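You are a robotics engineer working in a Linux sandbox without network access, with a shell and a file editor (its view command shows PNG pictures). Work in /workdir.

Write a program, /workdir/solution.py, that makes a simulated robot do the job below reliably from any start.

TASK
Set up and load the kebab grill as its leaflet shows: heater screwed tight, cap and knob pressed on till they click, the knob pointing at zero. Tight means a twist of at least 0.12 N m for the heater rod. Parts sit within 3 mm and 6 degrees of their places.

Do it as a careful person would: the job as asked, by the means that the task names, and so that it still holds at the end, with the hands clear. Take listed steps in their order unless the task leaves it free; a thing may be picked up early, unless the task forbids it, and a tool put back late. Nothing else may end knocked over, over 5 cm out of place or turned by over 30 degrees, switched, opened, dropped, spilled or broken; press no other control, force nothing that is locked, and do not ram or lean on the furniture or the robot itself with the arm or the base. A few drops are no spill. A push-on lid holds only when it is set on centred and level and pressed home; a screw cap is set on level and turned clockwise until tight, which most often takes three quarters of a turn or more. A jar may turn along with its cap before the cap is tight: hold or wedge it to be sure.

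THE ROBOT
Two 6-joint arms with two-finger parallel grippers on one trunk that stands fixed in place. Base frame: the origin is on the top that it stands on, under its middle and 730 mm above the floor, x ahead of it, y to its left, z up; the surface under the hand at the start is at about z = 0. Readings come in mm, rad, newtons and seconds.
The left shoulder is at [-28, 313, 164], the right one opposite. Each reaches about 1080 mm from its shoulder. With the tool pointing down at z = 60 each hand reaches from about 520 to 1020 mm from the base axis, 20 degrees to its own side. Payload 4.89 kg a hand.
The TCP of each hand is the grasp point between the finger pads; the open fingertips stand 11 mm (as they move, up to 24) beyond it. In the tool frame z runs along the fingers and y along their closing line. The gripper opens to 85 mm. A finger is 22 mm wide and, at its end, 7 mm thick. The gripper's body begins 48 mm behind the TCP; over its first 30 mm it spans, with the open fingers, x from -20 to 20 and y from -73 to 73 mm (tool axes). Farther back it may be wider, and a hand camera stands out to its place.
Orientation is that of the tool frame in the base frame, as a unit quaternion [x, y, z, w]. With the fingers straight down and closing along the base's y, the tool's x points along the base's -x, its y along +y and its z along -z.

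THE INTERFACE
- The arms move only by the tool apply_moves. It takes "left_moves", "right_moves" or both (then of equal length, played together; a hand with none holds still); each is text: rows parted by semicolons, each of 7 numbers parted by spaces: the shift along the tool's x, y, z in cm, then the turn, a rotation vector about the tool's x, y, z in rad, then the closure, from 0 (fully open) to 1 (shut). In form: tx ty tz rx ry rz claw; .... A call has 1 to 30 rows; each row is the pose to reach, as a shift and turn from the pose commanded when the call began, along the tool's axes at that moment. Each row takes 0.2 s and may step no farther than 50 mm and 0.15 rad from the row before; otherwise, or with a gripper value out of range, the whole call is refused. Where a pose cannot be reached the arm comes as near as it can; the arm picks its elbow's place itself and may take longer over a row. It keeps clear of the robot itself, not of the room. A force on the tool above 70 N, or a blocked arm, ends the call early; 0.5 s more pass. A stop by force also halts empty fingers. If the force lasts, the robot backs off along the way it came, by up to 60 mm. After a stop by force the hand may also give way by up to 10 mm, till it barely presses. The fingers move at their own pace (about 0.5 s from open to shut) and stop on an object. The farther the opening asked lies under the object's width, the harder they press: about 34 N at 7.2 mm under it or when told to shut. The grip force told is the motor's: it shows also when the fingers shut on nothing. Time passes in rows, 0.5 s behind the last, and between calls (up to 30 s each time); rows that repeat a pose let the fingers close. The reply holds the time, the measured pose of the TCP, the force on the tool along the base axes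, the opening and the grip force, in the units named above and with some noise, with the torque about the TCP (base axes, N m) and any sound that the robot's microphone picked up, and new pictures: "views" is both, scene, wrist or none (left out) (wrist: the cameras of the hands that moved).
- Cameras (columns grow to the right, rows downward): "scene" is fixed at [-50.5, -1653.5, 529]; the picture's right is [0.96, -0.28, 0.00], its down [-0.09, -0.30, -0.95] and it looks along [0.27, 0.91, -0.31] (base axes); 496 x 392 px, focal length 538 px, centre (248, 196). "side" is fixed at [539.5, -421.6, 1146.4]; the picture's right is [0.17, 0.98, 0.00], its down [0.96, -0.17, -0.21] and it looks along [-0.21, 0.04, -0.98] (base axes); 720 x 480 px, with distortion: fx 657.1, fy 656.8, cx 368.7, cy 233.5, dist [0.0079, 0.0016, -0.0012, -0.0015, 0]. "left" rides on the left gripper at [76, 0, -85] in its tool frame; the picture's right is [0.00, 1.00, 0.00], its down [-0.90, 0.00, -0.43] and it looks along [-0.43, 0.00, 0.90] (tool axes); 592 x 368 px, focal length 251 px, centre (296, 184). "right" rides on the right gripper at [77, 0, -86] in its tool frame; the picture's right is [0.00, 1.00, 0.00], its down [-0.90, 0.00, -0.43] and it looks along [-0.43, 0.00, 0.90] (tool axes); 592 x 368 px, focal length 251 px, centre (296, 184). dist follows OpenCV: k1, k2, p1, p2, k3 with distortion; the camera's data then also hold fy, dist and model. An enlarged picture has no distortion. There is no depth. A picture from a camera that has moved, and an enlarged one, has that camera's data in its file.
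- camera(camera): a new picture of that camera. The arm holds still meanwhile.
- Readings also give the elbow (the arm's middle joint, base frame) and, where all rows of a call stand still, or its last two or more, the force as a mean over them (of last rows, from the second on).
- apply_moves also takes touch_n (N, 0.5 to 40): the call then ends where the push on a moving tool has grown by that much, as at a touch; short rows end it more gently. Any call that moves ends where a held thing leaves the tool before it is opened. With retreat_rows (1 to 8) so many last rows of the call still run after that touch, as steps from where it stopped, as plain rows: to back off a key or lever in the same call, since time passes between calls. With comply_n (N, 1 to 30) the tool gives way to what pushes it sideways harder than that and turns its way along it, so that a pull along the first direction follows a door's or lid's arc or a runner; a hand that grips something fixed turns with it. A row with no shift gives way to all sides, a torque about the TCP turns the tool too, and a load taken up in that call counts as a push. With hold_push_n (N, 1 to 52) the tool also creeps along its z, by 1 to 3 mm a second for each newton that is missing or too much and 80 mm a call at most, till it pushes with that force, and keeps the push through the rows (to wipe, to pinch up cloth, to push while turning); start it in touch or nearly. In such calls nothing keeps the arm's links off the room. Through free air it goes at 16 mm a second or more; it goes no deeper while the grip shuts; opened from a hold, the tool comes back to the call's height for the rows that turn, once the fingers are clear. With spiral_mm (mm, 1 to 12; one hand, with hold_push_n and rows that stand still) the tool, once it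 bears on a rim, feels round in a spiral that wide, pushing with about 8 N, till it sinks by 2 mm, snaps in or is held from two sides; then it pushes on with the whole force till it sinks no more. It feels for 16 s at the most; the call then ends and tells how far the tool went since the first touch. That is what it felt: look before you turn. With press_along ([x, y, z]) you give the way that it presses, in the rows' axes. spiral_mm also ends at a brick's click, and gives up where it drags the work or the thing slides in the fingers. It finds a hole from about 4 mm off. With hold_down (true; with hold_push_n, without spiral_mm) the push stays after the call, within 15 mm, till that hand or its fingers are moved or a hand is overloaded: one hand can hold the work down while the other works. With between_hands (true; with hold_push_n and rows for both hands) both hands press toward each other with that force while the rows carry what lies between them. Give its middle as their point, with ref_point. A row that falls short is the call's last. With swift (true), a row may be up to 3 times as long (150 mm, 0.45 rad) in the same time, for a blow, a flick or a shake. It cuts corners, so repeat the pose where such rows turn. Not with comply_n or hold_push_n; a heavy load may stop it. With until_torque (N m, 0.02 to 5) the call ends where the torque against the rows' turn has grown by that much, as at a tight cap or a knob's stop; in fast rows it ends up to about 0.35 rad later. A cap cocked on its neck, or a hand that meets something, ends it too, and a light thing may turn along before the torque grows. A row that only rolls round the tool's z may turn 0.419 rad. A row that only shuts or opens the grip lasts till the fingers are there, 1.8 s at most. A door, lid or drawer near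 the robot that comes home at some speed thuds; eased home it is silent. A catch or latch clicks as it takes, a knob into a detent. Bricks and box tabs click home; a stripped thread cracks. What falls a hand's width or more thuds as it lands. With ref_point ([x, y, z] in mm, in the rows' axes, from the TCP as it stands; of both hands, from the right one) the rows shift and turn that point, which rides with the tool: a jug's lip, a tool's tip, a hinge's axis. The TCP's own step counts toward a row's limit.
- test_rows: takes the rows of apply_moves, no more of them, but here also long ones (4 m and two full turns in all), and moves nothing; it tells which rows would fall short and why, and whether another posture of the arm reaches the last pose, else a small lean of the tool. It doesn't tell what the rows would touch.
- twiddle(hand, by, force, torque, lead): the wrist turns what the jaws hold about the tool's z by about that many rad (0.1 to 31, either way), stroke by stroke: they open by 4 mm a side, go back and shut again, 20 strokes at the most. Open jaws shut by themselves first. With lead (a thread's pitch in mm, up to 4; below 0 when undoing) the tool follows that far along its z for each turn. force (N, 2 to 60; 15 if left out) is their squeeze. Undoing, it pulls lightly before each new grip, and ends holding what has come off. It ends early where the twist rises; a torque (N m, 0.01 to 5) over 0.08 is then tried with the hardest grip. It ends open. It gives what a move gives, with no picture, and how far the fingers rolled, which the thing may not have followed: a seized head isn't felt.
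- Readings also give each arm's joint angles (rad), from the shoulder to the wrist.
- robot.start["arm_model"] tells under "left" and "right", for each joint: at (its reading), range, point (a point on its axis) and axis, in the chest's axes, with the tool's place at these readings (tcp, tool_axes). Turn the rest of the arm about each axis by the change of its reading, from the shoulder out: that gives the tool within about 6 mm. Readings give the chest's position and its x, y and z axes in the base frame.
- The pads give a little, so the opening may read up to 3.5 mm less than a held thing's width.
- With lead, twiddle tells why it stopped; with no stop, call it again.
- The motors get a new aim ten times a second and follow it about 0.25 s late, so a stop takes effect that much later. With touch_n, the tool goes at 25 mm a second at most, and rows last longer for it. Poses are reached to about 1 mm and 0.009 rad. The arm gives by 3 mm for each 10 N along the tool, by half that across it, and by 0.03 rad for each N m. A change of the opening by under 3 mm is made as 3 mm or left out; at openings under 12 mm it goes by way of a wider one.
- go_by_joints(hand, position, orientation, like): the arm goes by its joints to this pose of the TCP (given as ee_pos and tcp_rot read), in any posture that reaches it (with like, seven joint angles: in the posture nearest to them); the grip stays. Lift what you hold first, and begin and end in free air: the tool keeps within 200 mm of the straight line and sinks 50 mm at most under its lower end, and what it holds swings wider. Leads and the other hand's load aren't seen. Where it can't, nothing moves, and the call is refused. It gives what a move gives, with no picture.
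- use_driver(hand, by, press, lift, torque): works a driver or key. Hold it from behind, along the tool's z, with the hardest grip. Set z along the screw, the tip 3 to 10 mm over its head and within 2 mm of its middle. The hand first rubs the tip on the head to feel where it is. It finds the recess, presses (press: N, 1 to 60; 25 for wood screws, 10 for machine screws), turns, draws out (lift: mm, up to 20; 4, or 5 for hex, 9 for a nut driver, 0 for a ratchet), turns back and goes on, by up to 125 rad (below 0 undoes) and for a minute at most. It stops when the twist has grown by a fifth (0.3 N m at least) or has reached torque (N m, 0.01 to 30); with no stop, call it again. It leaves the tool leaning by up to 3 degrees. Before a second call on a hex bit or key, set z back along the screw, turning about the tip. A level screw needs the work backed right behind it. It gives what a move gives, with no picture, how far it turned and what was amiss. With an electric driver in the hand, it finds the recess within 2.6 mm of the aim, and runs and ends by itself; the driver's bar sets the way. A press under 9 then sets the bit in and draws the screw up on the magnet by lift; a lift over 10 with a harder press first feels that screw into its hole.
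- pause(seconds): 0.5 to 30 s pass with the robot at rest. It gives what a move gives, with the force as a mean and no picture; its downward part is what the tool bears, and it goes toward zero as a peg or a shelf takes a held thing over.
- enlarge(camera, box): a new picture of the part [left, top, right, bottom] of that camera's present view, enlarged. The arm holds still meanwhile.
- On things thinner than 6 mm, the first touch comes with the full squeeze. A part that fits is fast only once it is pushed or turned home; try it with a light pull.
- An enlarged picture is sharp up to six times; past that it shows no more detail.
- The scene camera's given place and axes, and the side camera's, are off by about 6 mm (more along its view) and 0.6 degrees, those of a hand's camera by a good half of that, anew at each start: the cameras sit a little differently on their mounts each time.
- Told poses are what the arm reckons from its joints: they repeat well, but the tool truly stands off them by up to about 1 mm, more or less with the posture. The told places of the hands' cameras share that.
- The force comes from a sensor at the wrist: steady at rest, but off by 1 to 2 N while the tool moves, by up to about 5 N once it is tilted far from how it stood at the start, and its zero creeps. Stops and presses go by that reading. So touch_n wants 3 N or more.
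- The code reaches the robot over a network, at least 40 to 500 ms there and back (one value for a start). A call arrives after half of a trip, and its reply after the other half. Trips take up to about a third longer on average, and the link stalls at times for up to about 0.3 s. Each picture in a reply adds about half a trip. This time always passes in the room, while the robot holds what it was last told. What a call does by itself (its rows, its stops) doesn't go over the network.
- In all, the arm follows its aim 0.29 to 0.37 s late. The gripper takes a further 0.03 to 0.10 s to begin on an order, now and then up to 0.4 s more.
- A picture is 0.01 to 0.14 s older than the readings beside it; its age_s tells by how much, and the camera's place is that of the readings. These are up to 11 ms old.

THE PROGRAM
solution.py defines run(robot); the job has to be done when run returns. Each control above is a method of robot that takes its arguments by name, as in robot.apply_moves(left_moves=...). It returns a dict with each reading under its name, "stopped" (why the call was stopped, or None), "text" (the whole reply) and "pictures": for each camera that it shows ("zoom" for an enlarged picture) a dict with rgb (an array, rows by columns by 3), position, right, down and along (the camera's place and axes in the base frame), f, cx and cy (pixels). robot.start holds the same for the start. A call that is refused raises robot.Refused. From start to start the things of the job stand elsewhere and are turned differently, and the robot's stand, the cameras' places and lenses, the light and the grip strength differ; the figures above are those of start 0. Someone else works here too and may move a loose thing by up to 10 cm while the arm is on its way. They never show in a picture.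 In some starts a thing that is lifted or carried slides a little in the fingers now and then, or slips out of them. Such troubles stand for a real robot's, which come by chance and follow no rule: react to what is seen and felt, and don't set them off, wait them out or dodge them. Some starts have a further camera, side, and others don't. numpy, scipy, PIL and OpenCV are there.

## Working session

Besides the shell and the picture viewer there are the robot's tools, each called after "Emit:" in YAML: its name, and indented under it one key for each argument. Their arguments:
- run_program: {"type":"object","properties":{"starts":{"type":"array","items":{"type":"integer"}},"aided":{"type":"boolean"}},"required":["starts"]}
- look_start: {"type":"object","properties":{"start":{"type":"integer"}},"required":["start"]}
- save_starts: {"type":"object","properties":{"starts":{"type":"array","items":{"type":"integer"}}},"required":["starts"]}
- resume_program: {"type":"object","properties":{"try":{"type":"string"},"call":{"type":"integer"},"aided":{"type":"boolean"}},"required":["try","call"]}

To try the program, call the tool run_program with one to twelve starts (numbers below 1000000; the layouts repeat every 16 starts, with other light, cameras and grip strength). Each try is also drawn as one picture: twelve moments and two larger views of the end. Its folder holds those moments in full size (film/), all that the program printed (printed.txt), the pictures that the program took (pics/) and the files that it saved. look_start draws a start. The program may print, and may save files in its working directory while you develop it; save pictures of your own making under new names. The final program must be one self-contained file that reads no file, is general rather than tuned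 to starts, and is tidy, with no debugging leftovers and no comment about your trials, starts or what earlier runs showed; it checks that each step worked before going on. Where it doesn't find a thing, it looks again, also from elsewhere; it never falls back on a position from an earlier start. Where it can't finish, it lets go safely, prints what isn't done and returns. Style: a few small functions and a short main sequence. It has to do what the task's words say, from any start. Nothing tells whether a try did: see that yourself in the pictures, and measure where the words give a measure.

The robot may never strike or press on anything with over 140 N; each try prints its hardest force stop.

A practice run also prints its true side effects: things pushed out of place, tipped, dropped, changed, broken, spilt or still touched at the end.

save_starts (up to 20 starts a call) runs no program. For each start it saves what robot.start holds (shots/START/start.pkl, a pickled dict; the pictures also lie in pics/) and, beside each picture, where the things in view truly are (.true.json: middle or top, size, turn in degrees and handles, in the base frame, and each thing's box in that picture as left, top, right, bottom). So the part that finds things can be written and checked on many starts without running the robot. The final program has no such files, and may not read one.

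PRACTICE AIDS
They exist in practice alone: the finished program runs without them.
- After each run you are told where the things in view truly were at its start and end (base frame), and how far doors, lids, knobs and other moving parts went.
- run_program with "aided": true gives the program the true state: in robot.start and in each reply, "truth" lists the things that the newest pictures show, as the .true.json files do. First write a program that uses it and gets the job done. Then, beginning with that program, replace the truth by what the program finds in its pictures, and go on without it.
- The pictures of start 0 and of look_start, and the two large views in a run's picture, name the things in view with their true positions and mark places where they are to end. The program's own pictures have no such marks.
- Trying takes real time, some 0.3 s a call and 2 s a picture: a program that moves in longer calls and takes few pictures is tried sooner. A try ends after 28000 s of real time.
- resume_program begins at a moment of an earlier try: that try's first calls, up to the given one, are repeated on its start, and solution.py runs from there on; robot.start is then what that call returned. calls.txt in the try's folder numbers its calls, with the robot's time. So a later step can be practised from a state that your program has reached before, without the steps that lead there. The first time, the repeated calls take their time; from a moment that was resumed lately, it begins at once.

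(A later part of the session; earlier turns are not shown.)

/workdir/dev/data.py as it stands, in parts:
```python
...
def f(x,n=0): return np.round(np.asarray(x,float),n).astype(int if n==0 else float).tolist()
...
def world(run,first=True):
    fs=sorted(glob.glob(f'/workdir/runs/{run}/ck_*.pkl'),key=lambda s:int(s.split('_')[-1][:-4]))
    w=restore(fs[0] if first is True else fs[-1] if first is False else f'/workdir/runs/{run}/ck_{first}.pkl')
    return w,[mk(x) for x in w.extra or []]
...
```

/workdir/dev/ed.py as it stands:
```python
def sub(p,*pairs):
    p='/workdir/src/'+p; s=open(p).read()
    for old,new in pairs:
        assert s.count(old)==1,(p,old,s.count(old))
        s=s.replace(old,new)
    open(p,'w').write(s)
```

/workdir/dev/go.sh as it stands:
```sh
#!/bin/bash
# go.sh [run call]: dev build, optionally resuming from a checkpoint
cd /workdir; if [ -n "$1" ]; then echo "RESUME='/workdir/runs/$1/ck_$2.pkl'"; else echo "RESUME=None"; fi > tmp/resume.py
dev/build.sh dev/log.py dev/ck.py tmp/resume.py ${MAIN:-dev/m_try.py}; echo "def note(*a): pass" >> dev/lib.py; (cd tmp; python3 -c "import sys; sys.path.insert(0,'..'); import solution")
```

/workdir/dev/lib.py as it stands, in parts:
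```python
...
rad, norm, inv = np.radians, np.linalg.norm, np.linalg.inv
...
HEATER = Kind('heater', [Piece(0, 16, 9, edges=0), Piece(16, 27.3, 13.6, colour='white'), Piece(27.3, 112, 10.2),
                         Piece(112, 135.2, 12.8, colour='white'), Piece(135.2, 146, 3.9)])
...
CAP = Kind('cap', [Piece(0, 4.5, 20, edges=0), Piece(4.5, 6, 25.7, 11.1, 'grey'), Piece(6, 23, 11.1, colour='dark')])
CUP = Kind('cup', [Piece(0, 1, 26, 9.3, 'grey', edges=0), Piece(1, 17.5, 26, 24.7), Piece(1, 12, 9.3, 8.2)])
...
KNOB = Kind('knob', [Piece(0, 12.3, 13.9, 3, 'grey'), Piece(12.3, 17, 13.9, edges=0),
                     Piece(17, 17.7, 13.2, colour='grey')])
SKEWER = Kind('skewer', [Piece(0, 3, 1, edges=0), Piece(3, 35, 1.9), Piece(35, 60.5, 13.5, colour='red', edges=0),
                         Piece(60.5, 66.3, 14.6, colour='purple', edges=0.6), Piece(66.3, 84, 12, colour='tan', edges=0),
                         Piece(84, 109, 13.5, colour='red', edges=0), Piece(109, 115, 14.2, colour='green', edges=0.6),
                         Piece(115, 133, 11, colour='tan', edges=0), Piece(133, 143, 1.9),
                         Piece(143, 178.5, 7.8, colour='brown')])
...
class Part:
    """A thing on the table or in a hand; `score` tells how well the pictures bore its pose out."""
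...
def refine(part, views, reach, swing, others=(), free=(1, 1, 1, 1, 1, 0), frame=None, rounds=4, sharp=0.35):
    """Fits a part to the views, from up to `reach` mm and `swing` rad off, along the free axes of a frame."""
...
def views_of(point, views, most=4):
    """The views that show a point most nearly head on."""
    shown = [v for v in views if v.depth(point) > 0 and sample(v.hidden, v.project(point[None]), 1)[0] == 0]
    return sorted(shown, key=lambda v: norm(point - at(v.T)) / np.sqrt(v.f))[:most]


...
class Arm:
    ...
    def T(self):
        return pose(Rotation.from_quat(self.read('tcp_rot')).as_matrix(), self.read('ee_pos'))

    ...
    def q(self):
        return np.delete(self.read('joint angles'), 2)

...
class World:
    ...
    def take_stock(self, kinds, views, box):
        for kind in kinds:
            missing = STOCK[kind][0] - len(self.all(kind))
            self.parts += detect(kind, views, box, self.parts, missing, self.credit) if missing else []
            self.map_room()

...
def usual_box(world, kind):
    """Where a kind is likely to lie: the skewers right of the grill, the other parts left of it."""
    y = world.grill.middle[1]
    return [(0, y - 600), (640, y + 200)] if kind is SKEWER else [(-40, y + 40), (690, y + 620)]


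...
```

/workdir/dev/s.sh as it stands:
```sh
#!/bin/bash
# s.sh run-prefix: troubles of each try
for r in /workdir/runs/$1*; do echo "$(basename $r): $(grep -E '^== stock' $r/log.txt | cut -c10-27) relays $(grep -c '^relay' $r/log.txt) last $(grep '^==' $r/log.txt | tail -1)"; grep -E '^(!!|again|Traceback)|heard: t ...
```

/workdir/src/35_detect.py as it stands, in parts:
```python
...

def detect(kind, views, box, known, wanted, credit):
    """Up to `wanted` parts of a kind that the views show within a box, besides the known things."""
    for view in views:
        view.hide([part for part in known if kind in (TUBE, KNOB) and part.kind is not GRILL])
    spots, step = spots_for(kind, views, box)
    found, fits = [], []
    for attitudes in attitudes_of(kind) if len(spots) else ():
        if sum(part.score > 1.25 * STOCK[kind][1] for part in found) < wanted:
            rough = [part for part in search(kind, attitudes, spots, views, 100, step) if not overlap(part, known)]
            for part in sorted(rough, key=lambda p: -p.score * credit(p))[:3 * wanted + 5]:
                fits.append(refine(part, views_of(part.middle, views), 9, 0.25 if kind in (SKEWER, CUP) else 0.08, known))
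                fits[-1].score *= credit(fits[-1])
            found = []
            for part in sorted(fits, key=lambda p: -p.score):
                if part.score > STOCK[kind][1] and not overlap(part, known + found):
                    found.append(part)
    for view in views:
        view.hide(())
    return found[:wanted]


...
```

```bash
cd /workdir/dev; python3 - <<'E'
from ed import sub
sub('35_detect.py',('''def detect(kind, views, box, known, wanted, credit):
''','''def examine(part, views, known):
    """A rough find, fitted closely; a cap counts for nothing where a cup, which looks much like it, fits better."""
    views = views_of(part.middle, views)
    fit = refine(part, views, 9, 0.25 if part.kind in (SKEWER, CUP) else 0.08, known)
    if part.kind is CAP and refine(Part(CUP, fit.T), views, 9, 0.08, known).score > 1.15 * fit.score:
        fit.score = 0
    return fit


def detect(kind, views, box, known, wanted, credit):
'''),('''                fits.append(refine(part, views_of(part.middle, views), 9, 0.25 if kind in (SKEWER, CUP) else 0.08, known))
''','''                fits.append(examine(part, views, known))
'''))
E
./go.sh; cat > _a.py <<'E'
from why import *
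for run in ['044_start39','045_start41']:
    w,vs=world(run,True); old=w.parts[1:]; w.parts=[w.grill]
    for kind in (CAP,HEATER,KNOB,CUP): w.take_stock([kind],vs,usual_box(w,kind))
    print(len(w.parts),[(p.kind.name,f(p.middle),round(p.T[2,2],1),round(p.score,2)) for p in w.parts[1:] if not any(norm(p.middle-q.middle)<10 and q.kind is p.kind for q in old)])
E
python3 _a.py
```

```text
12 []
12 []
```

Emit:
run_program:
  starts: [53,58,36,43,33,38]

```text
start 53: the program ran to its end; ended at 2131 s after 983 calls; force stops 0; side effects: none; picture: runs/046_start53/film.png
truly, at the start (base frame, mm): grill base middle [336.0, -399.0, 38.0], turned -89.0 degrees; drip cup middle [237.0, -225.0, 19.0], turned 90.0 degrees; lamb skewer middle [401.0, -579.0, 15.0], turned 82.0 degrees; drip cup middle [528.0, -88.0, 9.0], turned 102.0 degrees; lamb skewer middle [308.0, -605.0, 31.0], turned -107.0 degrees; drip cup middle [237.0, -154.0, 19.0], turned 90.0 degrees; lamb skewer middle [389.0, -650.0, 16.0], turned -55.0 degrees; drip cup middle [109.0, -307.0, 9.0], turned -160.0 degrees; lamb skewer middle [207.0, -717.0, 25.0], turned -179.0 degrees; drip cup middle [306.0, -27.0, 19.0], turned 41.0 degrees; lamb skewer middle [165.0, -542.0, 15.0], turned -22.0 degrees; drip cup middle [138.0, -210.0, 9.0], turned 97.0 degrees; lamb skewer middle [276.0, -724.0, 51.0], turned 138.0 degrees; drip cup middle [15.0, -115.0, 9.0], turned 107.0 degrees; lamb skewer middle [223.0, -529.0, 23.0], turned -35.0 degrees; drip cup middle [420.0, 70.0, 9.0], turned -75.0 degrees
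truly, at the end (base frame, mm): grill base middle [337.0, -399.0, 38.0], turned -89.0 degrees; drip cup middle [438.0, -426.0, 59.0], turned 17.0 degrees; lamb skewer middle [442.0, -423.0, 139.0], turned 151.0 degrees; drip cup middle [342.0, -467.0, 59.0], turned -180.0 degrees; lamb skewer middle [397.0, -329.0, 139.0], turned 124.0 degrees; drip cup middle [437.0, -369.0, 59.0], turned 77.0 degrees; lamb skewer middle [342.0, -326.0, 139.0], turned 51.0 degrees; drip cup middle [398.0, -466.0, 59.0], turned 71.0 degrees; lamb skewer middle [304.0, -369.0, 139.0], turned 31.0 degrees; drip cup middle [340.0, -330.0, 59.0], turned -45.0 degrees; lamb skewer middle [397.0, -462.0, 139.0], turned 134.0 degrees; drip cup middle [396.0, -330.0, 59.0], turned 176.0 degrees; lamb skewer middle [343.0, -470.0, 139.0], turned 1.0 degrees; drip cup middle [302.0, -428.0, 59.0], turned -73.0 degrees; lamb skewer middle [436.0, -365.0, 139.0], turned 175.0 degrees; drip cup middle [301.0, -371.0, 59.0], turned -166.0 degrees
The grill is set up and loaded.
983 0

start 58: the program ran to its end; ended at 2583 s after 1155 calls; force stops 0; side effects: none; picture: runs/046_start58/film.png
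truly, at the start (base frame, mm): grill base middle [293.0, -445.0, 38.0], turned -90.0 degrees; drip cup middle [19.0, -282.0, 9.0], turned 70.0 degrees; lamb skewer middle [100.0, -572.0, 15.0], turned 123.0 degrees; drip cup middle [206.0, -278.0, 19.0], turned -162.0 degrees; lamb skewer middle [139.0, -822.0, 22.0], turned 131.0 degrees; drip cup middle [270.0, -32.0, 19.0], turned 38.0 degrees; lamb skewer middle [118.0, -730.0, 15.0], turned -13.0 degrees; drip cup middle [420.0, -3.0, 9.0], turned 93.0 degrees; lamb skewer middle [319.0, -632.0, 21.0], turned -137.0 degrees; drip cup middle [84.0, -99.0, 9.0], turned -10.0 degrees; lamb skewer middle [233.0, -596.0, 38.0], turned 141.0 degrees; drip cup middle [277.0, -163.0, 19.0], turned 36.0 degrees; lamb skewer middle [381.0, -713.0, 15.0], turned 109.0 degrees; drip cup middle [172.0, -10.0, 14.0], turned -178.0 degrees; lamb skewer middle [173.0, -886.0, 16.0], turned 120.0 degrees; drip cup middle [282.0, -294.0, 19.0], turned -98.0 degrees
truly, at the end (base frame, mm): grill base middle [308.0, -420.0, 38.0], turned -114.0 degrees; drip cup middle [336.0, -507.0, 59.0], turned -72.0 degrees; lamb skewer middle [394.0, -380.0, 139.0], turned -30.0 degrees; drip cup middle [388.0, -487.0, 59.0], turned 108.0 degrees; lamb skewer middle [266.0, -435.0, 139.0], turned -31.0 degrees; drip cup middle [340.0, -360.0, 59.0], turned -125.0 degrees; lamb skewer middle [415.0, -439.0, 139.0], turned 7.0 degrees; drip cup middle [287.0, -380.0, 59.0], turned 21.0 degrees; lamb skewer middle [343.0, -362.0, 139.0], turned 42.0 degrees; drip cup middle [284.0, -484.0, 59.0], turned -90.0 degrees; lamb skewer middle [389.0, -491.0, 139.0], turned -30.0 degrees; drip cup middle [391.0, -383.0, 59.0], turned -45.0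 degrees; lamb skewer middle [337.0, -511.0, 139.0], turned 36.0 degrees; drip cup middle [264.0, -431.0, 59.0], turned -142.0 degrees; lamb skewer middle [285.0, -488.0, 139.0], turned -15.0 degrees; drip cup middle [412.0, -436.0, 59.0], turned -137.0 degrees
The grill is set up and loaded.
1155 4

start 36: the program ran to its end; ended at 2483 s after 1156 calls; force stops 0; side effects: none; picture: runs/046_start36/film.png
truly, at the start (base frame, mm): grill base middle [343.0, -95.0, 38.0], turned -90.0 degrees; drip cup middle [161.0, 31.0, 9.0], turned 89.0 degrees; lamb skewer middle [406.0, -459.0, 25.0], turned 164.0 degrees; drip cup middle [198.0, 207.0, 17.0], turned -84.0 degrees; lamb skewer middle [299.0, -540.0, 15.0], turned -86.0 degrees; drip cup middle [41.0, 266.0, 9.0], turned -119.0 degrees; lamb skewer middle [513.0, -333.0, 22.0], turned -4.0 degrees; drip cup middle [87.0, 90.0, 9.0], turned -102.0 degrees; lamb skewer middle [431.0, -476.0, 15.0], turned 165.0 degrees; drip cup middle [520.0, 236.0, 9.0], turned -104.0 degrees; lamb skewer middle [248.0, -380.0, 16.0], turned 27.0 degrees; drip cup middle [324.0, 153.0, 19.0], turned -147.0 degrees; lamb skewer middle [477.0, -231.0, 15.0], turned 149.0 degrees; drip cup middle [237.0, 289.0, 19.0], turned 90.0 degrees; lamb skewer middle [420.0, -357.0, 27.0], turned 65.0 degrees; drip cup middle [332.0, 327.0, 16.0], turned 76.0 degrees
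truly, at the end (base frame, mm): grill base middle [343.0, -94.0, 38.0], turned -90.0 degrees; drip cup middle [443.0, -66.0, 59.0], turned 122.0 degrees; lamb skewer middle [406.0, -159.0, 139.0], turned -159.0 degrees; drip cup middle [348.0, -27.0, 59.0], turned 136.0 degrees; lamb skewer middle [310.0, -126.0, 139.0], turned -165.0 degrees; drip cup middle [347.0, -163.0, 59.0], turned -21.0 degrees; lamb skewer middle [349.0, -29.0, 139.0], turned -68.0 degrees; drip cup middle [444.0, -122.0, 59.0], turned -76.0 degrees; lamb skewer middle [350.0, -165.0, 139.0], turned 179.0 degrees; drip cup middle [404.0, -162.0, 59.0], turned -78.0 degrees; lamb skewer middle [309.0, -62.0, 139.0], turned 91.0 degrees; drip cup middle [403.0, -26.0, 59.0], turned 178.0 degrees; lamb skewer middle [408.0, -26.0, 139.0], turned 54.0 degrees; drip cup middle [307.0, -66.0, 59.0], turned -1.0 degrees; lamb skewer middle [447.0, -125.0, 139.0], turned -108.0 degrees; drip cup middle [307.0, -123.0, 59.0], turned -61.0 degrees
The grill is set up and loaded.
1156 7

start 43: the program ran to its end; ended at 3078 s after 1238 calls; force stops 0; side effects: none; picture: runs/046_start43/film.png
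truly, at the start (base frame, mm): grill base middle [309.0, -85.0, 38.0], turned -89.0 degrees; drip cup middle [237.0, 75.0, 19.0], turned 90.0 degrees; lamb skewer middle [476.0, -190.0, 15.0], turned 152.0 degrees; drip cup middle [312.0, 195.0, 19.0], turned -23.0 degrees; lamb skewer middle [453.0, -350.0, 15.0], turned 4.0 degrees; drip cup middle [349.0, 373.0, 9.0], turned 120.0 degrees; lamb skewer middle [406.0, -304.0, 15.0], turned 162.0 degrees; drip cup middle [130.0, 139.0, 9.0], turned -90.0 degrees; lamb skewer middle [185.0, -274.0, 15.0], turned -10.0 degrees; drip cup middle [310.0, 287.0, 19.0], turned -18.0 degrees; lamb skewer middle [253.0, -544.0, 15.0], turned -94.0 degrees; drip cup middle [524.0, 340.0, 9.0], turned -61.0 degrees; lamb skewer middle [248.0, -176.0, 15.0], turned 66.0 degrees; drip cup middle [237.0, 289.0, 19.0], turned 90.0 degrees; lamb skewer middle [361.0, -394.0, 30.0], turned 129.0 degrees; drip cup middle [108.0, 240.0, 9.0], turned 117.0 degrees
truly, at the end (base frame, mm): grill base middle [308.0, -86.0, 38.0], turned -90.0 degrees; drip cup middle [408.0, -57.0, 59.0], turned -57.0 degrees; lamb skewer middle [313.0, -21.0, 139.0], turned -131.0 degrees; drip cup middle [368.0, -18.0, 59.0], turned -111.0 degrees; lamb skewer middle [275.0, -61.0, 139.0], turned 60.0 degrees; drip cup middle [313.0, -154.0, 59.0], turned 69.0 degrees; lamb skewer middle [313.0, -154.0, 139.0], turned 144.0 degrees; drip cup middle [408.0, -114.0, 59.0], turned 166.0 degrees; lamb skewer middle [408.0, -61.0, 139.0], turned -65.0 degrees; drip cup middle [312.0, -18.0, 59.0], turned -163.0 degrees; lamb skewer middle [276.0, -114.0, 139.0], turned 91.0 degrees; drip cup middle [272.0, -114.0, 59.0], turned -71.0 degrees; lamb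 skewer middle [370.0, -13.0, 139.0], turned 162.0 degrees; drip cup middle [369.0, -154.0, 59.0], turned 150.0 degrees; lamb skewer middle [371.0, -157.0, 139.0], turned -3.0 degrees; drip cup middle [272.0, -57.0, 59.0], turned 44.0 degrees
The grill is set up and loaded.
1238 6

start 33: the program ran to its end; ended at 2453 s after 992 calls; force stops 0; side effects: none; picture: runs/046_start33/film.png
truly, at the start (base frame, mm): grill base middle [356.0, 7.0, 38.0], turned -90.0 degrees; drip cup middle [245.0, 162.0, 19.0], turned 90.0 degrees; lamb skewer middle [167.0, -260.0, 15.0], turned -24.0 degrees; drip cup middle [321.0, 163.0, 19.0], turned 90.0 degrees; lamb skewer middle [212.0, -437.0, 15.0], turned -59.0 degrees; drip cup middle [339.0, 379.0, 19.0], turned -158.0 degrees; lamb skewer middle [401.0, -158.0, 15.0], turned -39.0 degrees; drip cup middle [347.0, 485.0, 9.0], turned 110.0 degrees; lamb skewer middle [415.0, -388.0, 15.0], turned 141.0 degrees; drip cup middle [244.0, 305.0, 19.0], turned 90.0 degrees; lamb skewer middle [173.0, -8.0, 15.0], turned 149.0 degrees; drip cup middle [330.0, 236.0, 19.0], turned -86.0 degrees; lamb skewer middle [467.0, -197.0, 15.0], turned -48.0 degrees; drip cup middle [218.0, 400.0, 19.0], turned -134.0 degrees; lamb skewer middle [163.0, -121.0, 15.0], turned -53.0 degrees; drip cup middle [111.0, 289.0, 9.0], turned -179.0 degrees
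truly, at the end (base frame, mm): grill base middle [357.0, 6.0, 38.0], turned -91.0 degrees; drip cup middle [458.0, 33.0, 59.0], turned -150.0 degrees; lamb skewer middle [324.0, 32.0, 139.0], turned 11.0 degrees; drip cup middle [457.0, -24.0, 59.0], turned -104.0 degrees; lamb skewer middle [361.0, -66.0, 139.0], turned 179.0 degrees; drip cup middle [360.0, -63.0, 59.0], turned 133.0 degrees; lamb skewer middle [460.0, 29.0, 139.0], turned 158.0 degrees; drip cup middle [362.0, 74.0, 59.0], turned -22.0 degrees; lamb skewer middle [324.0, -23.0, 139.0], turned 118.0 degrees; drip cup middle [418.0, 72.0, 59.0], turned -72.0 degrees; lamb skewer middle [459.0, -28.0, 139.0], turned 165.0 degrees; drip cup middle [417.0, -63.0, 59.0], turned 2.0 degrees; lamb skewer middle [420.0, 76.0, 139.0], turned 101.0 degrees; drip cup middle [321.0, 34.0, 59.0], turned 80.0 degrees; lamb skewer middle [419.0, -60.0, 139.0], turned 44.0 degrees; drip cup middle [321.0, -22.0, 59.0], turned 77.0 degrees
The grill is set up and loaded.
992 3

start 38: the program ran to its end; ended at 941 s after 377 calls; force stops 0; side effects: none; picture: runs/046_start38/film.png
truly, at the start (base frame, mm): grill base middle [343.0, -145.0, 38.0], turned -90.0 degrees; drip cup middle [122.0, 48.0, 9.0], turned -44.0 degrees; lamb skewer middle [395.0, -484.0, 15.0], turned -43.0 degrees; drip cup middle [150.0, -79.0, 9.0], turned 180.0 degrees; lamb skewer middle [159.0, -282.0, 15.0], turned 107.0 degrees; drip cup middle [330.0, 320.0, 9.0], turned 6.0 degrees; lamb skewer middle [278.0, -584.0, 24.0], turned -138.0 degrees; drip cup middle [297.0, 138.0, 19.0], turned -32.0 degrees; lamb skewer middle [160.0, -173.0, 15.0], turned -19.0 degrees; drip cup middle [289.0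, 235.0, 19.0], turned -76.0 degrees; lamb skewer middle [276.0, -258.0, 41.0], turned 142.0 degrees; drip cup middle [102.0, 146.0, 9.0], turned 72.0 degrees; lamb skewer middle [426.0, -345.0, 15.0], turned 159.0 degrees; drip cup middle [113.0, 266.0, 9.0], turned 48.0 degrees; lamb skewer middle [330.0, -468.0, 25.0], turned 113.0 degrees; drip cup middle [481.0, 305.0, 9.0], turned -66.0 degrees
truly, at the end (base frame, mm): grill base middle [343.0, -145.0, 38.0], turned -90.0 degrees; drip cup middle [122.0, 48.0, 9.0], turned -44.0 degrees; lamb skewer middle [395.0, -484.0, 15.0], turned -43.0 degrees; drip cup middle [150.0, -79.0, 9.0], turned 180.0 degrees; lamb skewer middle [159.0, -282.0, 15.0], turned 107.0 degrees; drip cup middle [330.0, 320.0, 9.0], turned 6.0 degrees; lamb skewer middle [278.0, -584.0, 24.0], turned -137.0 degrees; drip cup middle [297.0, 138.0, 19.0], turned -32.0 degrees; lamb skewer middle [160.0, -173.0, 15.0], turned -19.0 degrees; drip cup middle [289.0, 235.0, 19.0], turned -76.0 degrees; lamb skewer middle [521.0, 153.0, 15.0], turned -30.0 degrees; drip cup middle [102.0, 146.0, 9.0], turned 72.0 degrees; lamb skewer middle [426.0, -345.0, 15.0], turned 159.0 degrees; drip cup middle [113.0, 266.0, 9.0], turned 48.0 degrees; lamb skewer middle [330.0, -468.0, 25.0], turned 113.0 degrees; drip cup middle [481.0, 305.0, 9.0], turned -66.0 degrees
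Stopped: no way to move the tube.
Not in place: 1 x tube, 1 x cap, 8 x cup, 8 x skewer, 1 x knob.
377 9
```

```bash
cd /workdir; ls; wc -l src/*.py; dev/s.sh 046
```

```text
dev
pics
runs
shots
solution.py
src
start0
tmp
  187 src/10_base.py
  103 src/20_view.py
  262 src/30_see.py
   79 src/35_detect.py
  227 src/40_arm.py
  203 src/50_world.py
   84 src/55_survey.py
  242 src/60_plan.py
  229 src/70_hand.py
  362 src/80_steps.py
 1978 total
046_start33: [1, 1, 1, 8, 1, 8] relays 4 last == knob 0 989 2252
2x again: cup does not go down;again: skewer does not go down;3x again: knob has slid too far in hand;888 knob has slid too far in hand;911 knob has been moved;957 knob is out of reach;

046_start36: [1, 1, 1, 8, 1, 8] relays 10 last == knob 0 1152 2323
316 cup is not in hand;468 cup has been moved;797 no way to move skewer;807 no way to move skewer;917 skewer is not in hand;1025 a skewer is not where it was seen;1055 skewer is not in hand;

046_start38: [1, 1, 1, 8, 1, 8] relays 6 last == tube 1 373 971
119 no free place for skewer;214 a tube is not where it was seen;239 a tube is not where it was seen;270 a tube is not where it was seen;287 a tube is not where it was seen;303 a tube is not where it was seen;329 a tube is not where it was seen;357 a tube is not where it was seen;373 no way to move tube;

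046_start43: [1, 1, 1, 8, 1, 8] relays 8 last == knob 0 1235 2644
145 a tube is not where it was seen;170 a tube is not where it was seen;195 a tube is not where it was seen;245 a tube is not where it was seen;482 cup is not in hand;1080 a skewer is not where it was seen;

046_start53: [1, 1, 1, 8, 1, 8] relays 8 last == knob 0 980 2067

046_start58: [1, 1, 1, 8, 1, 8] relays 9 last == knob 0 1152 2337
489 cup has been moved;545 no way to move skewer;683 fingers met something beside skewer;3x again: knob has slid too far in hand;1075 knob has slid too far in hand;
```

```bash
cd /workdir; cat dev/t.sh dev/c.sh dev/s.sh dev/go.sh dev/build.sh; cat dev/why.py; cat dev/data.py
```

```text
#!/bin/bash
# t.sh run from [to]: terse trace
awk -v a=$2 -v b=${3:-99999} '/^#/{n=substr($1,2)+0} n>=a&&n<=b&&/^(!!|==|relay|leg|inspect|look_for|again|mark|grill)/' /workdir/runs/$1/log.txt | sed -E 's/, /,/g; s/np.float64//g; s/array//g; s/([0-9]{2,})\.[0-9]+/\1/g; s/(\.[0-9])[0-9]+/\1/g; s/-0\.0/0/g; s/\.0\b//g; s/inspect /i /; s/skewer/sk/; s/ moved.*//; s/leg inf.*/INF/' | tr '\n' ';' | cut -c1-${W:-1500}; echo
#!/bin/bash
W=${W:-600} /workdir/dev/lg.sh "$@" | sed -E "s/,'press_along': \[[^]]*\]//; s/\{'touch_n': ([0-9]+)\}/T\1/; s/the force on the tool changed.*/TOUCH/; s/; the commanded pose.*//; s/stopped in row ([0-9]+) \([a-z ]*\)/stop\1/; s/ hardest press of base.*//" | cut -c1-${C:-190}
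#!/bin/bash
# s.sh run-prefix: troubles of each try
for r in /workdir/runs/$1*; do echo "$(basename $r): $(grep -E '^== stock' $r/log.txt | cut -c10-27) relays $(grep -c '^relay' $r/log.txt) last $(grep '^==' $r/log.txt | tail -1)"; grep -E '^(!!|again|Traceback)|heard: thud' $r/log.txt | sed -E 's/^(#[0-9]+).*heard: thud.*/\1 THUD/; s/the (left|right) arm was held up: stopped in row [0-9]+ \([a-z ]*\): /\1 HELD /; s/; the commanded.*//; s/^!! //; s/the //g' | cut -c1-70 | uniq -c | sed -E 's/^ +1 //; s/^ +([0-9]+) /\1x /' | tr '\n' ';' | cut -c1-${W:-700}; echo; done
#!/bin/bash
# go.sh [run call]: dev build, optionally resuming from a checkpoint
cd /workdir; if [ -n "$1" ]; then echo "RESUME='/workdir/runs/$1/ck_$2.pkl'"; else echo "RESUME=None"; fi > tmp/resume.py
dev/build.sh dev/log.py dev/ck.py tmp/resume.py ${MAIN:-dev/m_try.py}; echo "def note(*a): pass" >> dev/lib.py; (cd tmp; python3 -c "import sys; sys.path.insert(0,'..'); import solution")
#!/bin/bash
# usage: build.sh [extra files...]  -> solution.py
cd /workdir; cat src/[0-8]*.py "$@" > solution.py; cat src/[0-8]*.py > dev/lib.py
from data import *
def why(w,part,holds=slice(None),T=None,top=RISE,arms=None,n=4):
    hs=holds if isinstance(holds,list) else HANDLING[part.kind].holds[holds]; g=grips_of(hs); g_styles=np.vstack([h.styles() for h in hs]); T=part.T if T is None else T
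    for arm in arms or w.arms:
        tools=g.tools(T); rises=np.r_[0,12,np.linspace(30,top,int(top/35)+1)]
        reach=shift(np.outer(fingertip(g.widths)-fingertip(g.openings),Z))
        q=joints_for(arm.side,shift(np.outer(rises,Z))[:,None,None]@tools@reach[:,None])
        low,high=arm.yaw_range(arm.yaw_towards(w.grill.middle),w.solids())
        down=(tools[...,2,2]<0.1)&(np.abs(tools[...,2,1])<0.55)
        ik=down&(np.abs(np.diff(q,axis=0)).max((0,3))<0.5); yaw=ik&(low<q[0,...,0])&(q[0,...,0]<high)
        print(arm.side,'down',down.sum(),'ik',ik.sum(),'yaw',yaw.sum(),f([low,high],2))
        srcs={'self':lambda p:np.full(p.shape[:-1],1e3),'table':lambda p:p[...,2].copy(),'floor':w.floor.distance,'room':w.room.distance,
              'other':lambda p:cylinder_distance(p,arm.other.cylinders(arm.other.resting())),'mast':lambda p:cylinder_distance(p,MAST)}
        for i,p in enumerate(w.parts):
            if norm(p.middle-at(T))<500: srcs[f'{p.kind.name}{i}'+('*' if p is part else '')]=(lambda s:lambda x:cylinder_distance(x,s))(p.solids())
        rows=[]
        S,K=np.nonzero(yaw); D=w.obstacles(arm); c=[arm.gaps(q[:,s,k],D,g.openings[s])[0].min() for s,k in zip(S,K)]
        for s,k in [(S[i],K[i]) for i in np.argsort(c)[::-1][:n]]:
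            r={name:arm.gaps(q[:,s,k],d,g.openings[s])[0] for name,d in srcs.items()}
            bad={name:(round(float(v.min()),1),int(v.min(0).argmin())) for name,v in r.items() if v.min()<1.5 and (name=='self' or v.min()<r['self'].min())}
            rows.append((min(v.min() for v in r.values()),f(axis_of(tools[s,k]),2),f(g_styles[s,:5]*[1,57.3,1,1,1]),bad))
        for r in sorted(rows,key=lambda r:-r[0])[:n]: print('   ',round(r[0],1),*r[1:])
def floormap(w,c,half=200,sc=2):
    g=grid(np.arange(half,-half,-1/sc),np.arange(half,-half,-1/sc)); P=np.c_[g+c[:2],np.zeros(len(g))]; n=2*half*sc
    h=ndimage.map_coordinates(w.ground,((P[:,:2]-w.CORNER)/4).T,order=0).reshape(n,n); r=w.room.height(P).reshape(n,n)
    im=cv2.applyColorMap(np.uint8(np.clip((np.nan_to_num(h)+5)*4,0,255)),cv2.COLORMAP_TURBO)[...,::-1].copy(); im[np.isnan(h)]=60
    im[r>0]=(im[r>0]*0.5+np.minimum(r[r>0],250)[:,None]*[0.5,0,0.5]).astype(np.uint8)
    for p in w.parts:
        for s in p.solids():
            a,b=[tuple(((half-(x[:2]-c[:2]))*sc)[::-1].astype(int).tolist()) for x in (s[:3],s[3:6])]
            if p.upright: cv2.circle(im,a,int(s[6]*sc),(255,255,255),1)
            else:
                d=unit(np.cross(s[3:6]-s[:3],Z))*s[6]
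                cv2.polylines(im,[np.array([((half-(x[:2]-c[:2]))*sc)[::-1] for x in (s[:3]+d,s[3:6]+d,s[3:6]-d,s[:3]-d)]).astype(np.int32)],True,(255,255,255),1)
    return im
def near(w,c): return min(w.parts[1:],key=lambda p:norm((p.middle-np.r_[c,0][:3])[:2]))
import sys,glob,pickle,json,time; sys.path.insert(0,'/workdir/dev')
from lib import *
from PIL import Image
np.set_printoptions(precision=2,suppress=True,linewidth=160)
def mk(d):
    v=View.__new__(View); v.__dict__.update(d); v.cache={}; return v
def survey_views(s):
    f=sorted(glob.glob(f'/workdir/runs/01[01]_start{s}/views.pkl'))[-1]
    d=pickle.load(open(f,'rb'))
    return {k:([mk(x) for x in v] if k=='first' else (v[0],[mk(x) for x in v[1]])) for k,v in d.items()}
def truth(s):
    th={}
    for f in glob.glob(f'/workdir/shots/{s}/pics/*.true.json'):
        for t in json.load(open(f))['things']: th[(t['name'],tuple(t['centre']))]=t
    return list(th.values())
def tile(ims,cols):
    H=max(i.shape[0] for i in ims); W=max(i.shape[1] for i in ims); rows=-(-len(ims)//cols)
    m=np.zeros((rows*H,cols*W,3),np.uint8)
    for k,im in enumerate(ims): m[k//cols*H:k//cols*H+im.shape[0],k%cols*W:k%cols*W+im.shape[1]]=im
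    return m
def show(im,name='m'): Image.fromarray(im).save(f'/workdir/tmp/{name}.png')
def overlay(view,parts,scale=1,color=(0,255,255),paints=False,dens=2):
    im=cv2.resize(view.rgb,None,fx=scale,fy=scale,interpolation=cv2.INTER_CUBIC)
    for p in parts:
        m=p.kind.marks(apply(inv(p.T),at(view.T)[None])[0],dens)
        uv=((view.project(apply(p.T,m[:,:3]))+0.5)*scale).astype(int)
        for (u,v),c in zip(uv,m[:,7]):
            if 0<=u<im.shape[1] and 0<=v<im.shape[0] and (c<0 or paints): im[v,u]=color if c<0 else (255,255,0)
    return im
def tiltof(T): return round(float(np.degrees(np.arccos(np.clip(T[2,2],-1,1)))))
def f(x,n=0): return np.round(np.asarray(x,float),n).astype(int if n==0 else float).tolist()
def load(run):
    d=pickle.load(open(f'/workdir/runs/{run}/views.pkl','rb'))
    return {k:([mk(x) for x in v] if isinstance(v,list) else v) for k,v in d.items()}
def _hide(self,parts):
    if not hasattr(self,'robot'):
        self.base=self.hidden.copy(); self.robot=np.zeros((0,4))
    _h(self,parts)
    if hasattr(self,'base'): self.hidden|=self.base
_h=View.hide; View.hide=_hide
exec(open('/workdir/dev/ck.py').read())
def world(run,first=True):
    fs=sorted(glob.glob(f'/workdir/runs/{run}/ck_*.pkl'),key=lambda s:int(s.split('_')[-1][:-4]))
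    w=restore(fs[0] if first is True else fs[-1] if first is False else f'/workdir/runs/{run}/ck_{first}.pkl')
    return w,[mk(x) for x in w.extra or []]
def pic(run,n,w,side,opening=85):
    fn=glob.glob(f'/workdir/runs/{run}/pics/{n:03d}_*.png')[0]; j=json.load(open(fn[:-4]+'.json'))
    j['rgb']=np.array(Image.open(fn).convert('RGB')); arm=getattr(w,side)
    v=View(j,arm,np.zeros((0,4))); v.tool=v.told@inv(CAMERA); h=hand_spheres(opening)
    v.robot=np.c_[apply(v.tool,h[:,:3]),h[:,3]]; v.hide(()); return v
import re
def picfile(run,n):
    calls=[int(m[1]) for l in open(f'/workdir/runs/{run}/log.txt') if (m:=re.match(r'#(\d+) (enlarge|camera)',l))]
    fs=sorted(glob.glob(f'/workdir/runs/{run}/pics/*.png'),key=lambda s:int(s.split('/')[-1].split('_')[0]))
    fs=fs[len(fs)-len(calls):]
    return next(x for c,x in zip(calls,fs) if c>=n)
def img(run,n): return np.array(Image.open(picfile(run,n)).convert('RGB'))
def pic(run,n,w,side,opening=85):
    fn=picfile(run,n); j=json.load(open(fn[:-4]+'.json'))
    j['rgb']=img(run,n); arm=getattr(w,side)
    v=View(j,arm,np.zeros((0,4))); v.tool=v.told@inv(CAMERA); h=hand_spheres(opening)
    v.robot=np.c_[apply(v.tool,h[:,:3]),h[:,3]]; v.hide(()); return v
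def before(run,n):
    ns=sorted(int(s.split('_')[-1][:-4]) for s in glob.glob(f'/workdir/runs/{run}/ck_*.pkl'))
    return world(run,max(k for k in ns if k<n))[0]
def qat(run,n):
    l=next(l for l in open(f'/workdir/runs/{run}/log.txt') if l.startswith(f'#{n} ')); return np.array(eval(re.search(r' q=(\[[^]]*\])',l)[1]))
```

```bash
cd /workdir; cat src/10_base.py src/20_view.py
```

```text
"""Sets up and loads the kebab grill: heater, glass tube, cap, drip cups, skewers, knob.

Lengths are in mm, angles in rad, and a pose is a 4 x 4 matrix (or a stack of them) in the base frame.
"""
from contextlib import contextmanager, suppress
from dataclasses import dataclass, replace
from functools import lru_cache
from itertools import product

import cv2
import numpy as np
from scipy import ndimage
from scipy.optimize import least_squares
from scipy.spatial.transform import Rotation

cv2.setNumThreads(1)
X, Y, Z = np.eye(3)
rad, norm, inv = np.radians, np.linalg.norm, np.linalg.inv
rng = np.random.default_rng(0)


class Trouble(Exception):
    """A step did not work, but may be tried again."""


# ---------------------------------------------------------------- geometry

def pose(axes=np.eye(3), place=(0, 0, 0)):
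    axes, place = np.asarray(axes, float), np.asarray(place, float)
    T = np.zeros(np.broadcast_shapes(axes.shape[:-2], place.shape[:-1]) + (4, 4))
    T[..., :3, :3], T[..., :3, 3], T[..., 3, 3] = axes, place, 1
    return T


def shift(offset):
    return pose(place=offset)


def turn(axis, angle=1.0):
    vector = np.asarray(angle, float)[..., None] * axis
    return pose(Rotation.from_rotvec(vector.reshape(-1, 3)).as_matrix().reshape(vector.shape + (3,)))


def at(T):
    return T[..., :3, 3]


def axis_of(T):
    return T[..., :3, 2]


def apply(T, points):
    return points @ np.swapaxes(T[..., :3, :3], -1, -2) + T[..., None, :3, 3]


def dot(a, b):
    return (a * b).sum(-1)


def unit(v):
    return v / (norm(v, axis=-1, keepdims=True) + 1e-9)


def pointing(axis, place=(0, 0, 0), towards=(0.0007, 0.0011, 1)):
    """The pose whose z is the given axis and whose x is nearest to `towards`."""
    z = unit(np.asarray(axis, float))
    y = unit(np.cross(z, towards))
    return pose(np.stack([np.cross(y, z), y, z], -1), place)


def rotvec(T):
    return Rotation.from_matrix(T[..., :3, :3]).as_rotvec()


def grid(*ranges):
    return np.stack(np.meshgrid(*ranges, indexing='ij'), -1).reshape(-1, len(ranges))


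def circle(n):
    return np.arange(n) * 2 * np.pi / n


def ring(n):
    """Level unit vectors all round."""
    return np.c_[np.cos(circle(n)), np.sin(circle(n)), np.zeros(n)]


def cylinder(start, end, radius):
    return np.r_[start, end, radius]


def cylinder_distance(points, cylinders):
    """Distance from each point to the nearest of the solid cylinders."""
    start, end, radius = cylinders[:, :3], cylinders[:, 3:6], cylinders[:, 6]
    middle, axis, half = (start + end) / 2, unit(end - start), norm(end - start, axis=1) / 2
    along = points @ axis.T - dot(middle, axis)
    squared = dot(points, points)[..., None] - 2 * points @ middle.T + dot(middle, middle) - along ** 2
    a, r = np.abs(along) - half, np.sqrt(np.maximum(squared, 0)) - radius
    return np.where((a > 0) & (r > 0), np.sqrt(a * a + r * r), np.maximum(a, r)).min(-1)


# ---------------------------------------------------------------- the robot's body

MIRROR = {'right': np.array([1, 1, 1]), 'left': np.array([1, -1, 1])}
SHOULDER = np.array([60, -420, 164.0])
UPPER, FORE, SIDEWAYS, WRIST, TOOL = 425, 392, 134, 100, 242
LIMITS = np.array([[-2.9, 2.9], [-1.6, 1.9], [0.25, 2.8], [-1.1, 4.7], [0.2, 2.9], [-2.9, 2.9]])
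MAST = np.array([cylinder((12, 0, 0), (12, 0, 100), 48), cylinder((75, 0, 105), (-85, 0, 105), 32),
                 cylinder((14, 0, 110), (-180, 0, 860), 22), cylinder((-170, -130, 860), (-170, 130, 860), 90)])
FEET = np.array([cylinder(SHOULDER * m * (1, 1, 0), SHOULDER * m - 76 * Z, 102) for m in MIRROR.values()])
CAMERA = pose([[0, -0.903, -0.43], [1, 0, 0], [0, -0.43, 0.903]], (77, 0, -86))
DOWN = turn(Y, np.pi)


def skeleton(side, q):
    """The arm's links as (start, end, radius), from the foot to the flange, and the tool's pose."""
    yaw, lean, bend, pitch, tilt, roll = np.moveaxis(np.asarray(q, float)[..., None], -2, 0)
    ahead = np.cos(yaw) * X + np.sin(yaw) * Y
    side_way = np.cross(Z, ahead)

    def leaning(angle):
        return np.sin(angle) * ahead + np.cos(angle) * Z

    base = SHOULDER + 0 * ahead
    elbow = base + UPPER * leaning(lean)
    wrist = elbow + FORE * leaning(lean + bend)
    link = leaning(lean + bend - pitch + np.pi / 2)
    z = side_way * np.cos(tilt) - leaning(lean + bend - pitch) * np.sin(tilt)
    x = -link * np.cos(roll) - np.cross(z, link) * np.sin(roll)
    knee = wrist + SIDEWAYS * side_way
    head = knee + WRIST * link
    links = [(base - 164 * Z, base + 10 * Z, 70), (base + 50 * side_way, base + 150 * side_way, 66),
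             (base + 138 * side_way, elbow + 138 * side_way, 54), (elbow + 150 * side_way, elbow + 10 * side_way, 68),
             (elbow + 7 * side_way, wrist + 7 * side_way, 48), (wrist - 20 * side_way, knee, 48),
             (knee - 22 * link, head, 48), (head - 22 * z, head + 85 * z, 46)]
    m = MIRROR[side]
    tool = pose(np.stack([x * m, np.cross(z * m, x * m), z * m], -1), (head + TOOL * z) * m)
    return [(a * m, b * m, r) for a, b, r in links], tool


def joints_for(side, T):
    """Joint angles that put the tool at these poses, in the arm's usual posture; NaN where there are none."""
    m = MIRROR[side]
    x, z = T[..., :3, 0] * m, axis_of(T) * m
    head = at(T) * m - TOOL * z - SHOULDER
    with np.errstate(invalid='ignore', divide='ignore'):
        yaw = np.arctan2(head[..., 1], head[..., 0]) - np.arcsin(SIDEWAYS / np.hypot(head[..., 0], head[..., 1]))
        ahead = np.cos(yaw)[..., None] * X + np.sin(yaw)[..., None] * Y
        link = unit(np.cross(z, np.cross(Z, ahead)))
        out, up = dot(head - WRIST * link, ahead), dot(head - WRIST * link, Z)
        bend = np.arccos((out ** 2 + up ** 2 - UPPER ** 2 - FORE ** 2) / (2 * UPPER * FORE))
        lean = np.arctan2(out, up) - np.arctan2(FORE * np.sin(bend), UPPER + FORE * np.cos(bend))
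        q = np.stack([yaw, lean, bend, lean + bend - np.arctan2(-link[..., 2], dot(link, ahead)),
                      np.arccos(dot(z, np.cross(Z, ahead))), np.arctan2(-dot(x, np.cross(z, link)), -dot(x, link))], -1)
    q = (q - LIMITS.mean(1) + np.pi) % (2 * np.pi) - np.pi + LIMITS.mean(1)
    return np.where(((q >= LIMITS[:, 0]) & (q <= LIMITS[:, 1])).all(-1, keepdims=True), q, np.nan)


def fingertip(opening):
    """How far the fingertips stand beyond the TCP."""
    return 24 - 13 * (np.minimum(opening, 85) / 85) ** 2.5


def hand_spheres(opening):
    """Spheres (x, y, z, radius) that cover the gripper and its camera, in the tool's frame."""
    y, tip = opening / 2, fingertip(opening)
    outer = np.array([0, 53 + 11 * opening / 85, -62 - 24 * opening / 85, 16])
    finger = [(x, y + 3.3, tip - z, 3.5) for x in (-7.5, 0, 7.5) for z in (3.5, 11, 19, 28)]
    finger += [(x, y + 8, tip - z, 5.5) for x in (-3, 3) for z in (11, 20, 29)]
    finger += [(x, y + out, tip - z, 12) for x in (-6, 6) for out, z in ((10, 43), (22, 50))]
    finger += [outer, (outer + (0, y + 22, tip - 50, 20)) / 2, (0, 15 + y / 3, -62, 21), (0, 27, -85, 21)]
    body = [(0, 0, -122, 44), (-44, 0, -94, 22), (-44, 0, -110, 22), (81, 0, -100, 24), (55, 0, -118, 12)]
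    return np.vstack([finger, np.multiply(finger, (1, -1, 1, 1)), body])


def link_spheres(links):
    """Spheres along the moving links: their centres, radii and link numbers."""
    spheres = [(a + (b - a) * t, r, k) for k, ((a, b, r), n) in enumerate(zip(links, (0, 3, 8, 3, 9, 4, 3, 4)))
               for t in np.linspace(0, 1, n)]
    centres, radii, numbers = zip(*spheres)
    return np.stack(centres, -2), np.array(radii, float), np.array(numbers)


def segment_distance(points, start, end):
    span = (end - start)[..., None, :]
    offset = points - start[..., None, :]
    return norm(offset - np.clip(dot(offset, span) / dot(span, span), 0, 1)[..., None] * span, axis=-1)


# ---------------------------------------------------------------- pictures

class View:
    """A picture with its camera's pose; `hidden` marks the pixels that are not to be looked at."""

    def __init__(self, picture, arm, robot_spheres):
        axes = Rotation.from_matrix(np.stack([picture[k] for k in ('right', 'down', 'along')], -1)).as_matrix()
        self.told = pose(axes, picture['position'])
        self.side, self.T = arm.side, self.told @ arm.mount
        self.f, self.centre = picture['f'], np.array([picture['cx'], picture['cy']]) - 0.5
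        self.rgb, self.robot = picture['rgb'], robot_spheres
        self.hide(())

    def hide(self, parts):
        """Marks the robot and these parts as hidden."""
        layer.cache_clear()
        self.hidden = np.zeros(self.rgb.shape[:2], np.uint8)
        for *centre, radius in np.vstack([self.robot] + [part.spheres() + (0, 0, 0, 3) for part in parts]):
            outline = apply(pointing(centre - at(self.T), centre), radius * ring(12))
            if self.depth(outline).min() > 5:
                cv2.fillConvexPoly(self.hidden, self.project(outline).round().astype(np.int32), 1)

    def depth(self, points):
        return (points - at(self.T)) @ axis_of(self.T)

    def project(self, points):
        local = (points - at(self.T)) @ self.T[:3, :3]
        return self.centre + self.f * local[..., :2] / np.maximum(local[..., 2:], 1)

    def ray(self, pixels):
        """The lines of sight through these pixels, one unit deep."""
        return (pixels - self.centre) / self.f @ self.T[:3, :2].T + axis_of(self.T)


def sample(image, pixels, outside=0):
    """The image's values at these pixels, of any shape."""
    flat = np.asarray(pixels, np.float32).reshape(-1, 2)
    rows = np.resize(flat, (-(-len(flat) // 1024), 1024, 2))
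    values = cv2.remap(image, rows, None, cv2.INTER_LINEAR, borderValue=(outside,) * 4)
    return values.reshape(rows.shape[0] * 1024, -1)[:len(flat)].reshape(pixels.shape[:-1] + image.shape[2:])


def stereo(a, b, middle, near, far):
    """Surface points around `middle`, between two depths, from two views that were taken side by side."""
    if (at(b.T) - at(a.T)) @ a.T[:3, 0] < 0:
        a, b = b, a
    base = at(b.T) - at(a.T)
    axes = pointing(base, towards=axis_of(a.T))[:3, :3] @ [[0, 0, 1], [0, -1, 0], [1, 0, 0]]
    least = int(a.f * norm(base) / far)
    count = (int(a.f * norm(base) / near) - least) // 16 * 16 + 16
    local = (middle - at(a.T)) @ axes
    height, width = a.hidden.shape
    pixels = grid(np.arange(height) - height / 2, np.arange(-count, width) - width / 2)[:, ::-1].reshape(height, -1, 2)
    rays = (pixels / a.f + local[:2] / local[2]) @ axes[:, :2].T + axes[:, 2]
    seen = [view.project(at(view.T) + 1000 * (rays - offset / a.f * axes[:, 0])) for view, offset in ((a, 0), (b, least))]
    images = [cv2.GaussianBlur(sample(view.rgb, p), (0, 0), 0.8) for view, p in zip((a, b), seen)]
    matcher = cv2.StereoSGBM_create(0, count, 5, P1=600, P2=4000, disp12MaxDiff=1, preFilterCap=31, uniquenessRatio=10,
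                                    speckleWindowSize=200, speckleRange=1, mode=cv2.STEREO_SGBM_MODE_SGBM_3WAY)
    disparity = matcher.compute(*images) / 16
    points = at(a.T) + rays * (a.f * norm(base) / (np.maximum(disparity, 1) + least))[..., None]
    good = (disparity > 1) & (disparity < count - 2)
    for view in (a, b):
        good &= sample(view.hidden, view.project(points), 1) == 0
    return points[good]


def levelled(points):
    """Surface points, raised or lowered so that the table's top among them lies at zero."""
    plan = np.c_[points[:, :2] - points[:, :2].mean(0), np.ones(len(points))]
    low = np.abs(points[:, 2]) < 25
    plane = np.r_[0, 0, np.percentile(points[low, 2], 35)]
    for tolerance in (8, 5, 3, 2, 2):
        near = np.abs(points[:, 2] - plan @ plane) < tolerance
        plane = np.linalg.lstsq(plan[near], points[near, 2], rcond=None)[0]
    return points - np.outer(plan @ plane, Z)


def agreement(points, view, surface):
    """For each point: 1 if the surface seen from a view passes through it, -1 if it lies beyond it, else 0."""
    depths = np.full(np.add(view.hidden.shape, 4) // 2, np.nan)
    rows, columns = depths.shape

    def cells(p):
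        return tuple(np.clip(view.project(p) / 2 + 1, 0, (columns - 1, rows - 1)).astype(int).T[::-1])

    np.fmin.at(depths, cells(surface), view.depth(surface))
    depths[[0, -1]] = depths[:, [0, -1]] = np.nan
    gap = depths[cells(points)] - view.depth(points)
    return (np.abs(gap) < 14).astype(int) - (gap > 22)


def height_map(points, corner, shape, cell, share, least):
    """The height under which a share of each cell's points lie; NaN for cells with too few."""
    cells = np.round((points[:, :2] - corner) / cell).astype(int)
    inside = ((cells >= 0) & (cells < shape)).all(1)
    numbers, z = np.ravel_multi_index(cells[inside].T, shape), points[inside, 2]
    order = np.lexsort((z, numbers))
    numbers, first, count = np.unique(numbers[order], return_index=True, return_counts=True)
    heights = np.full(shape, np.nan)
    heights.flat[numbers[count >= least]] = z[order][first + (share * (count - 1)).astype(int)][count >= least]
    return heights
```

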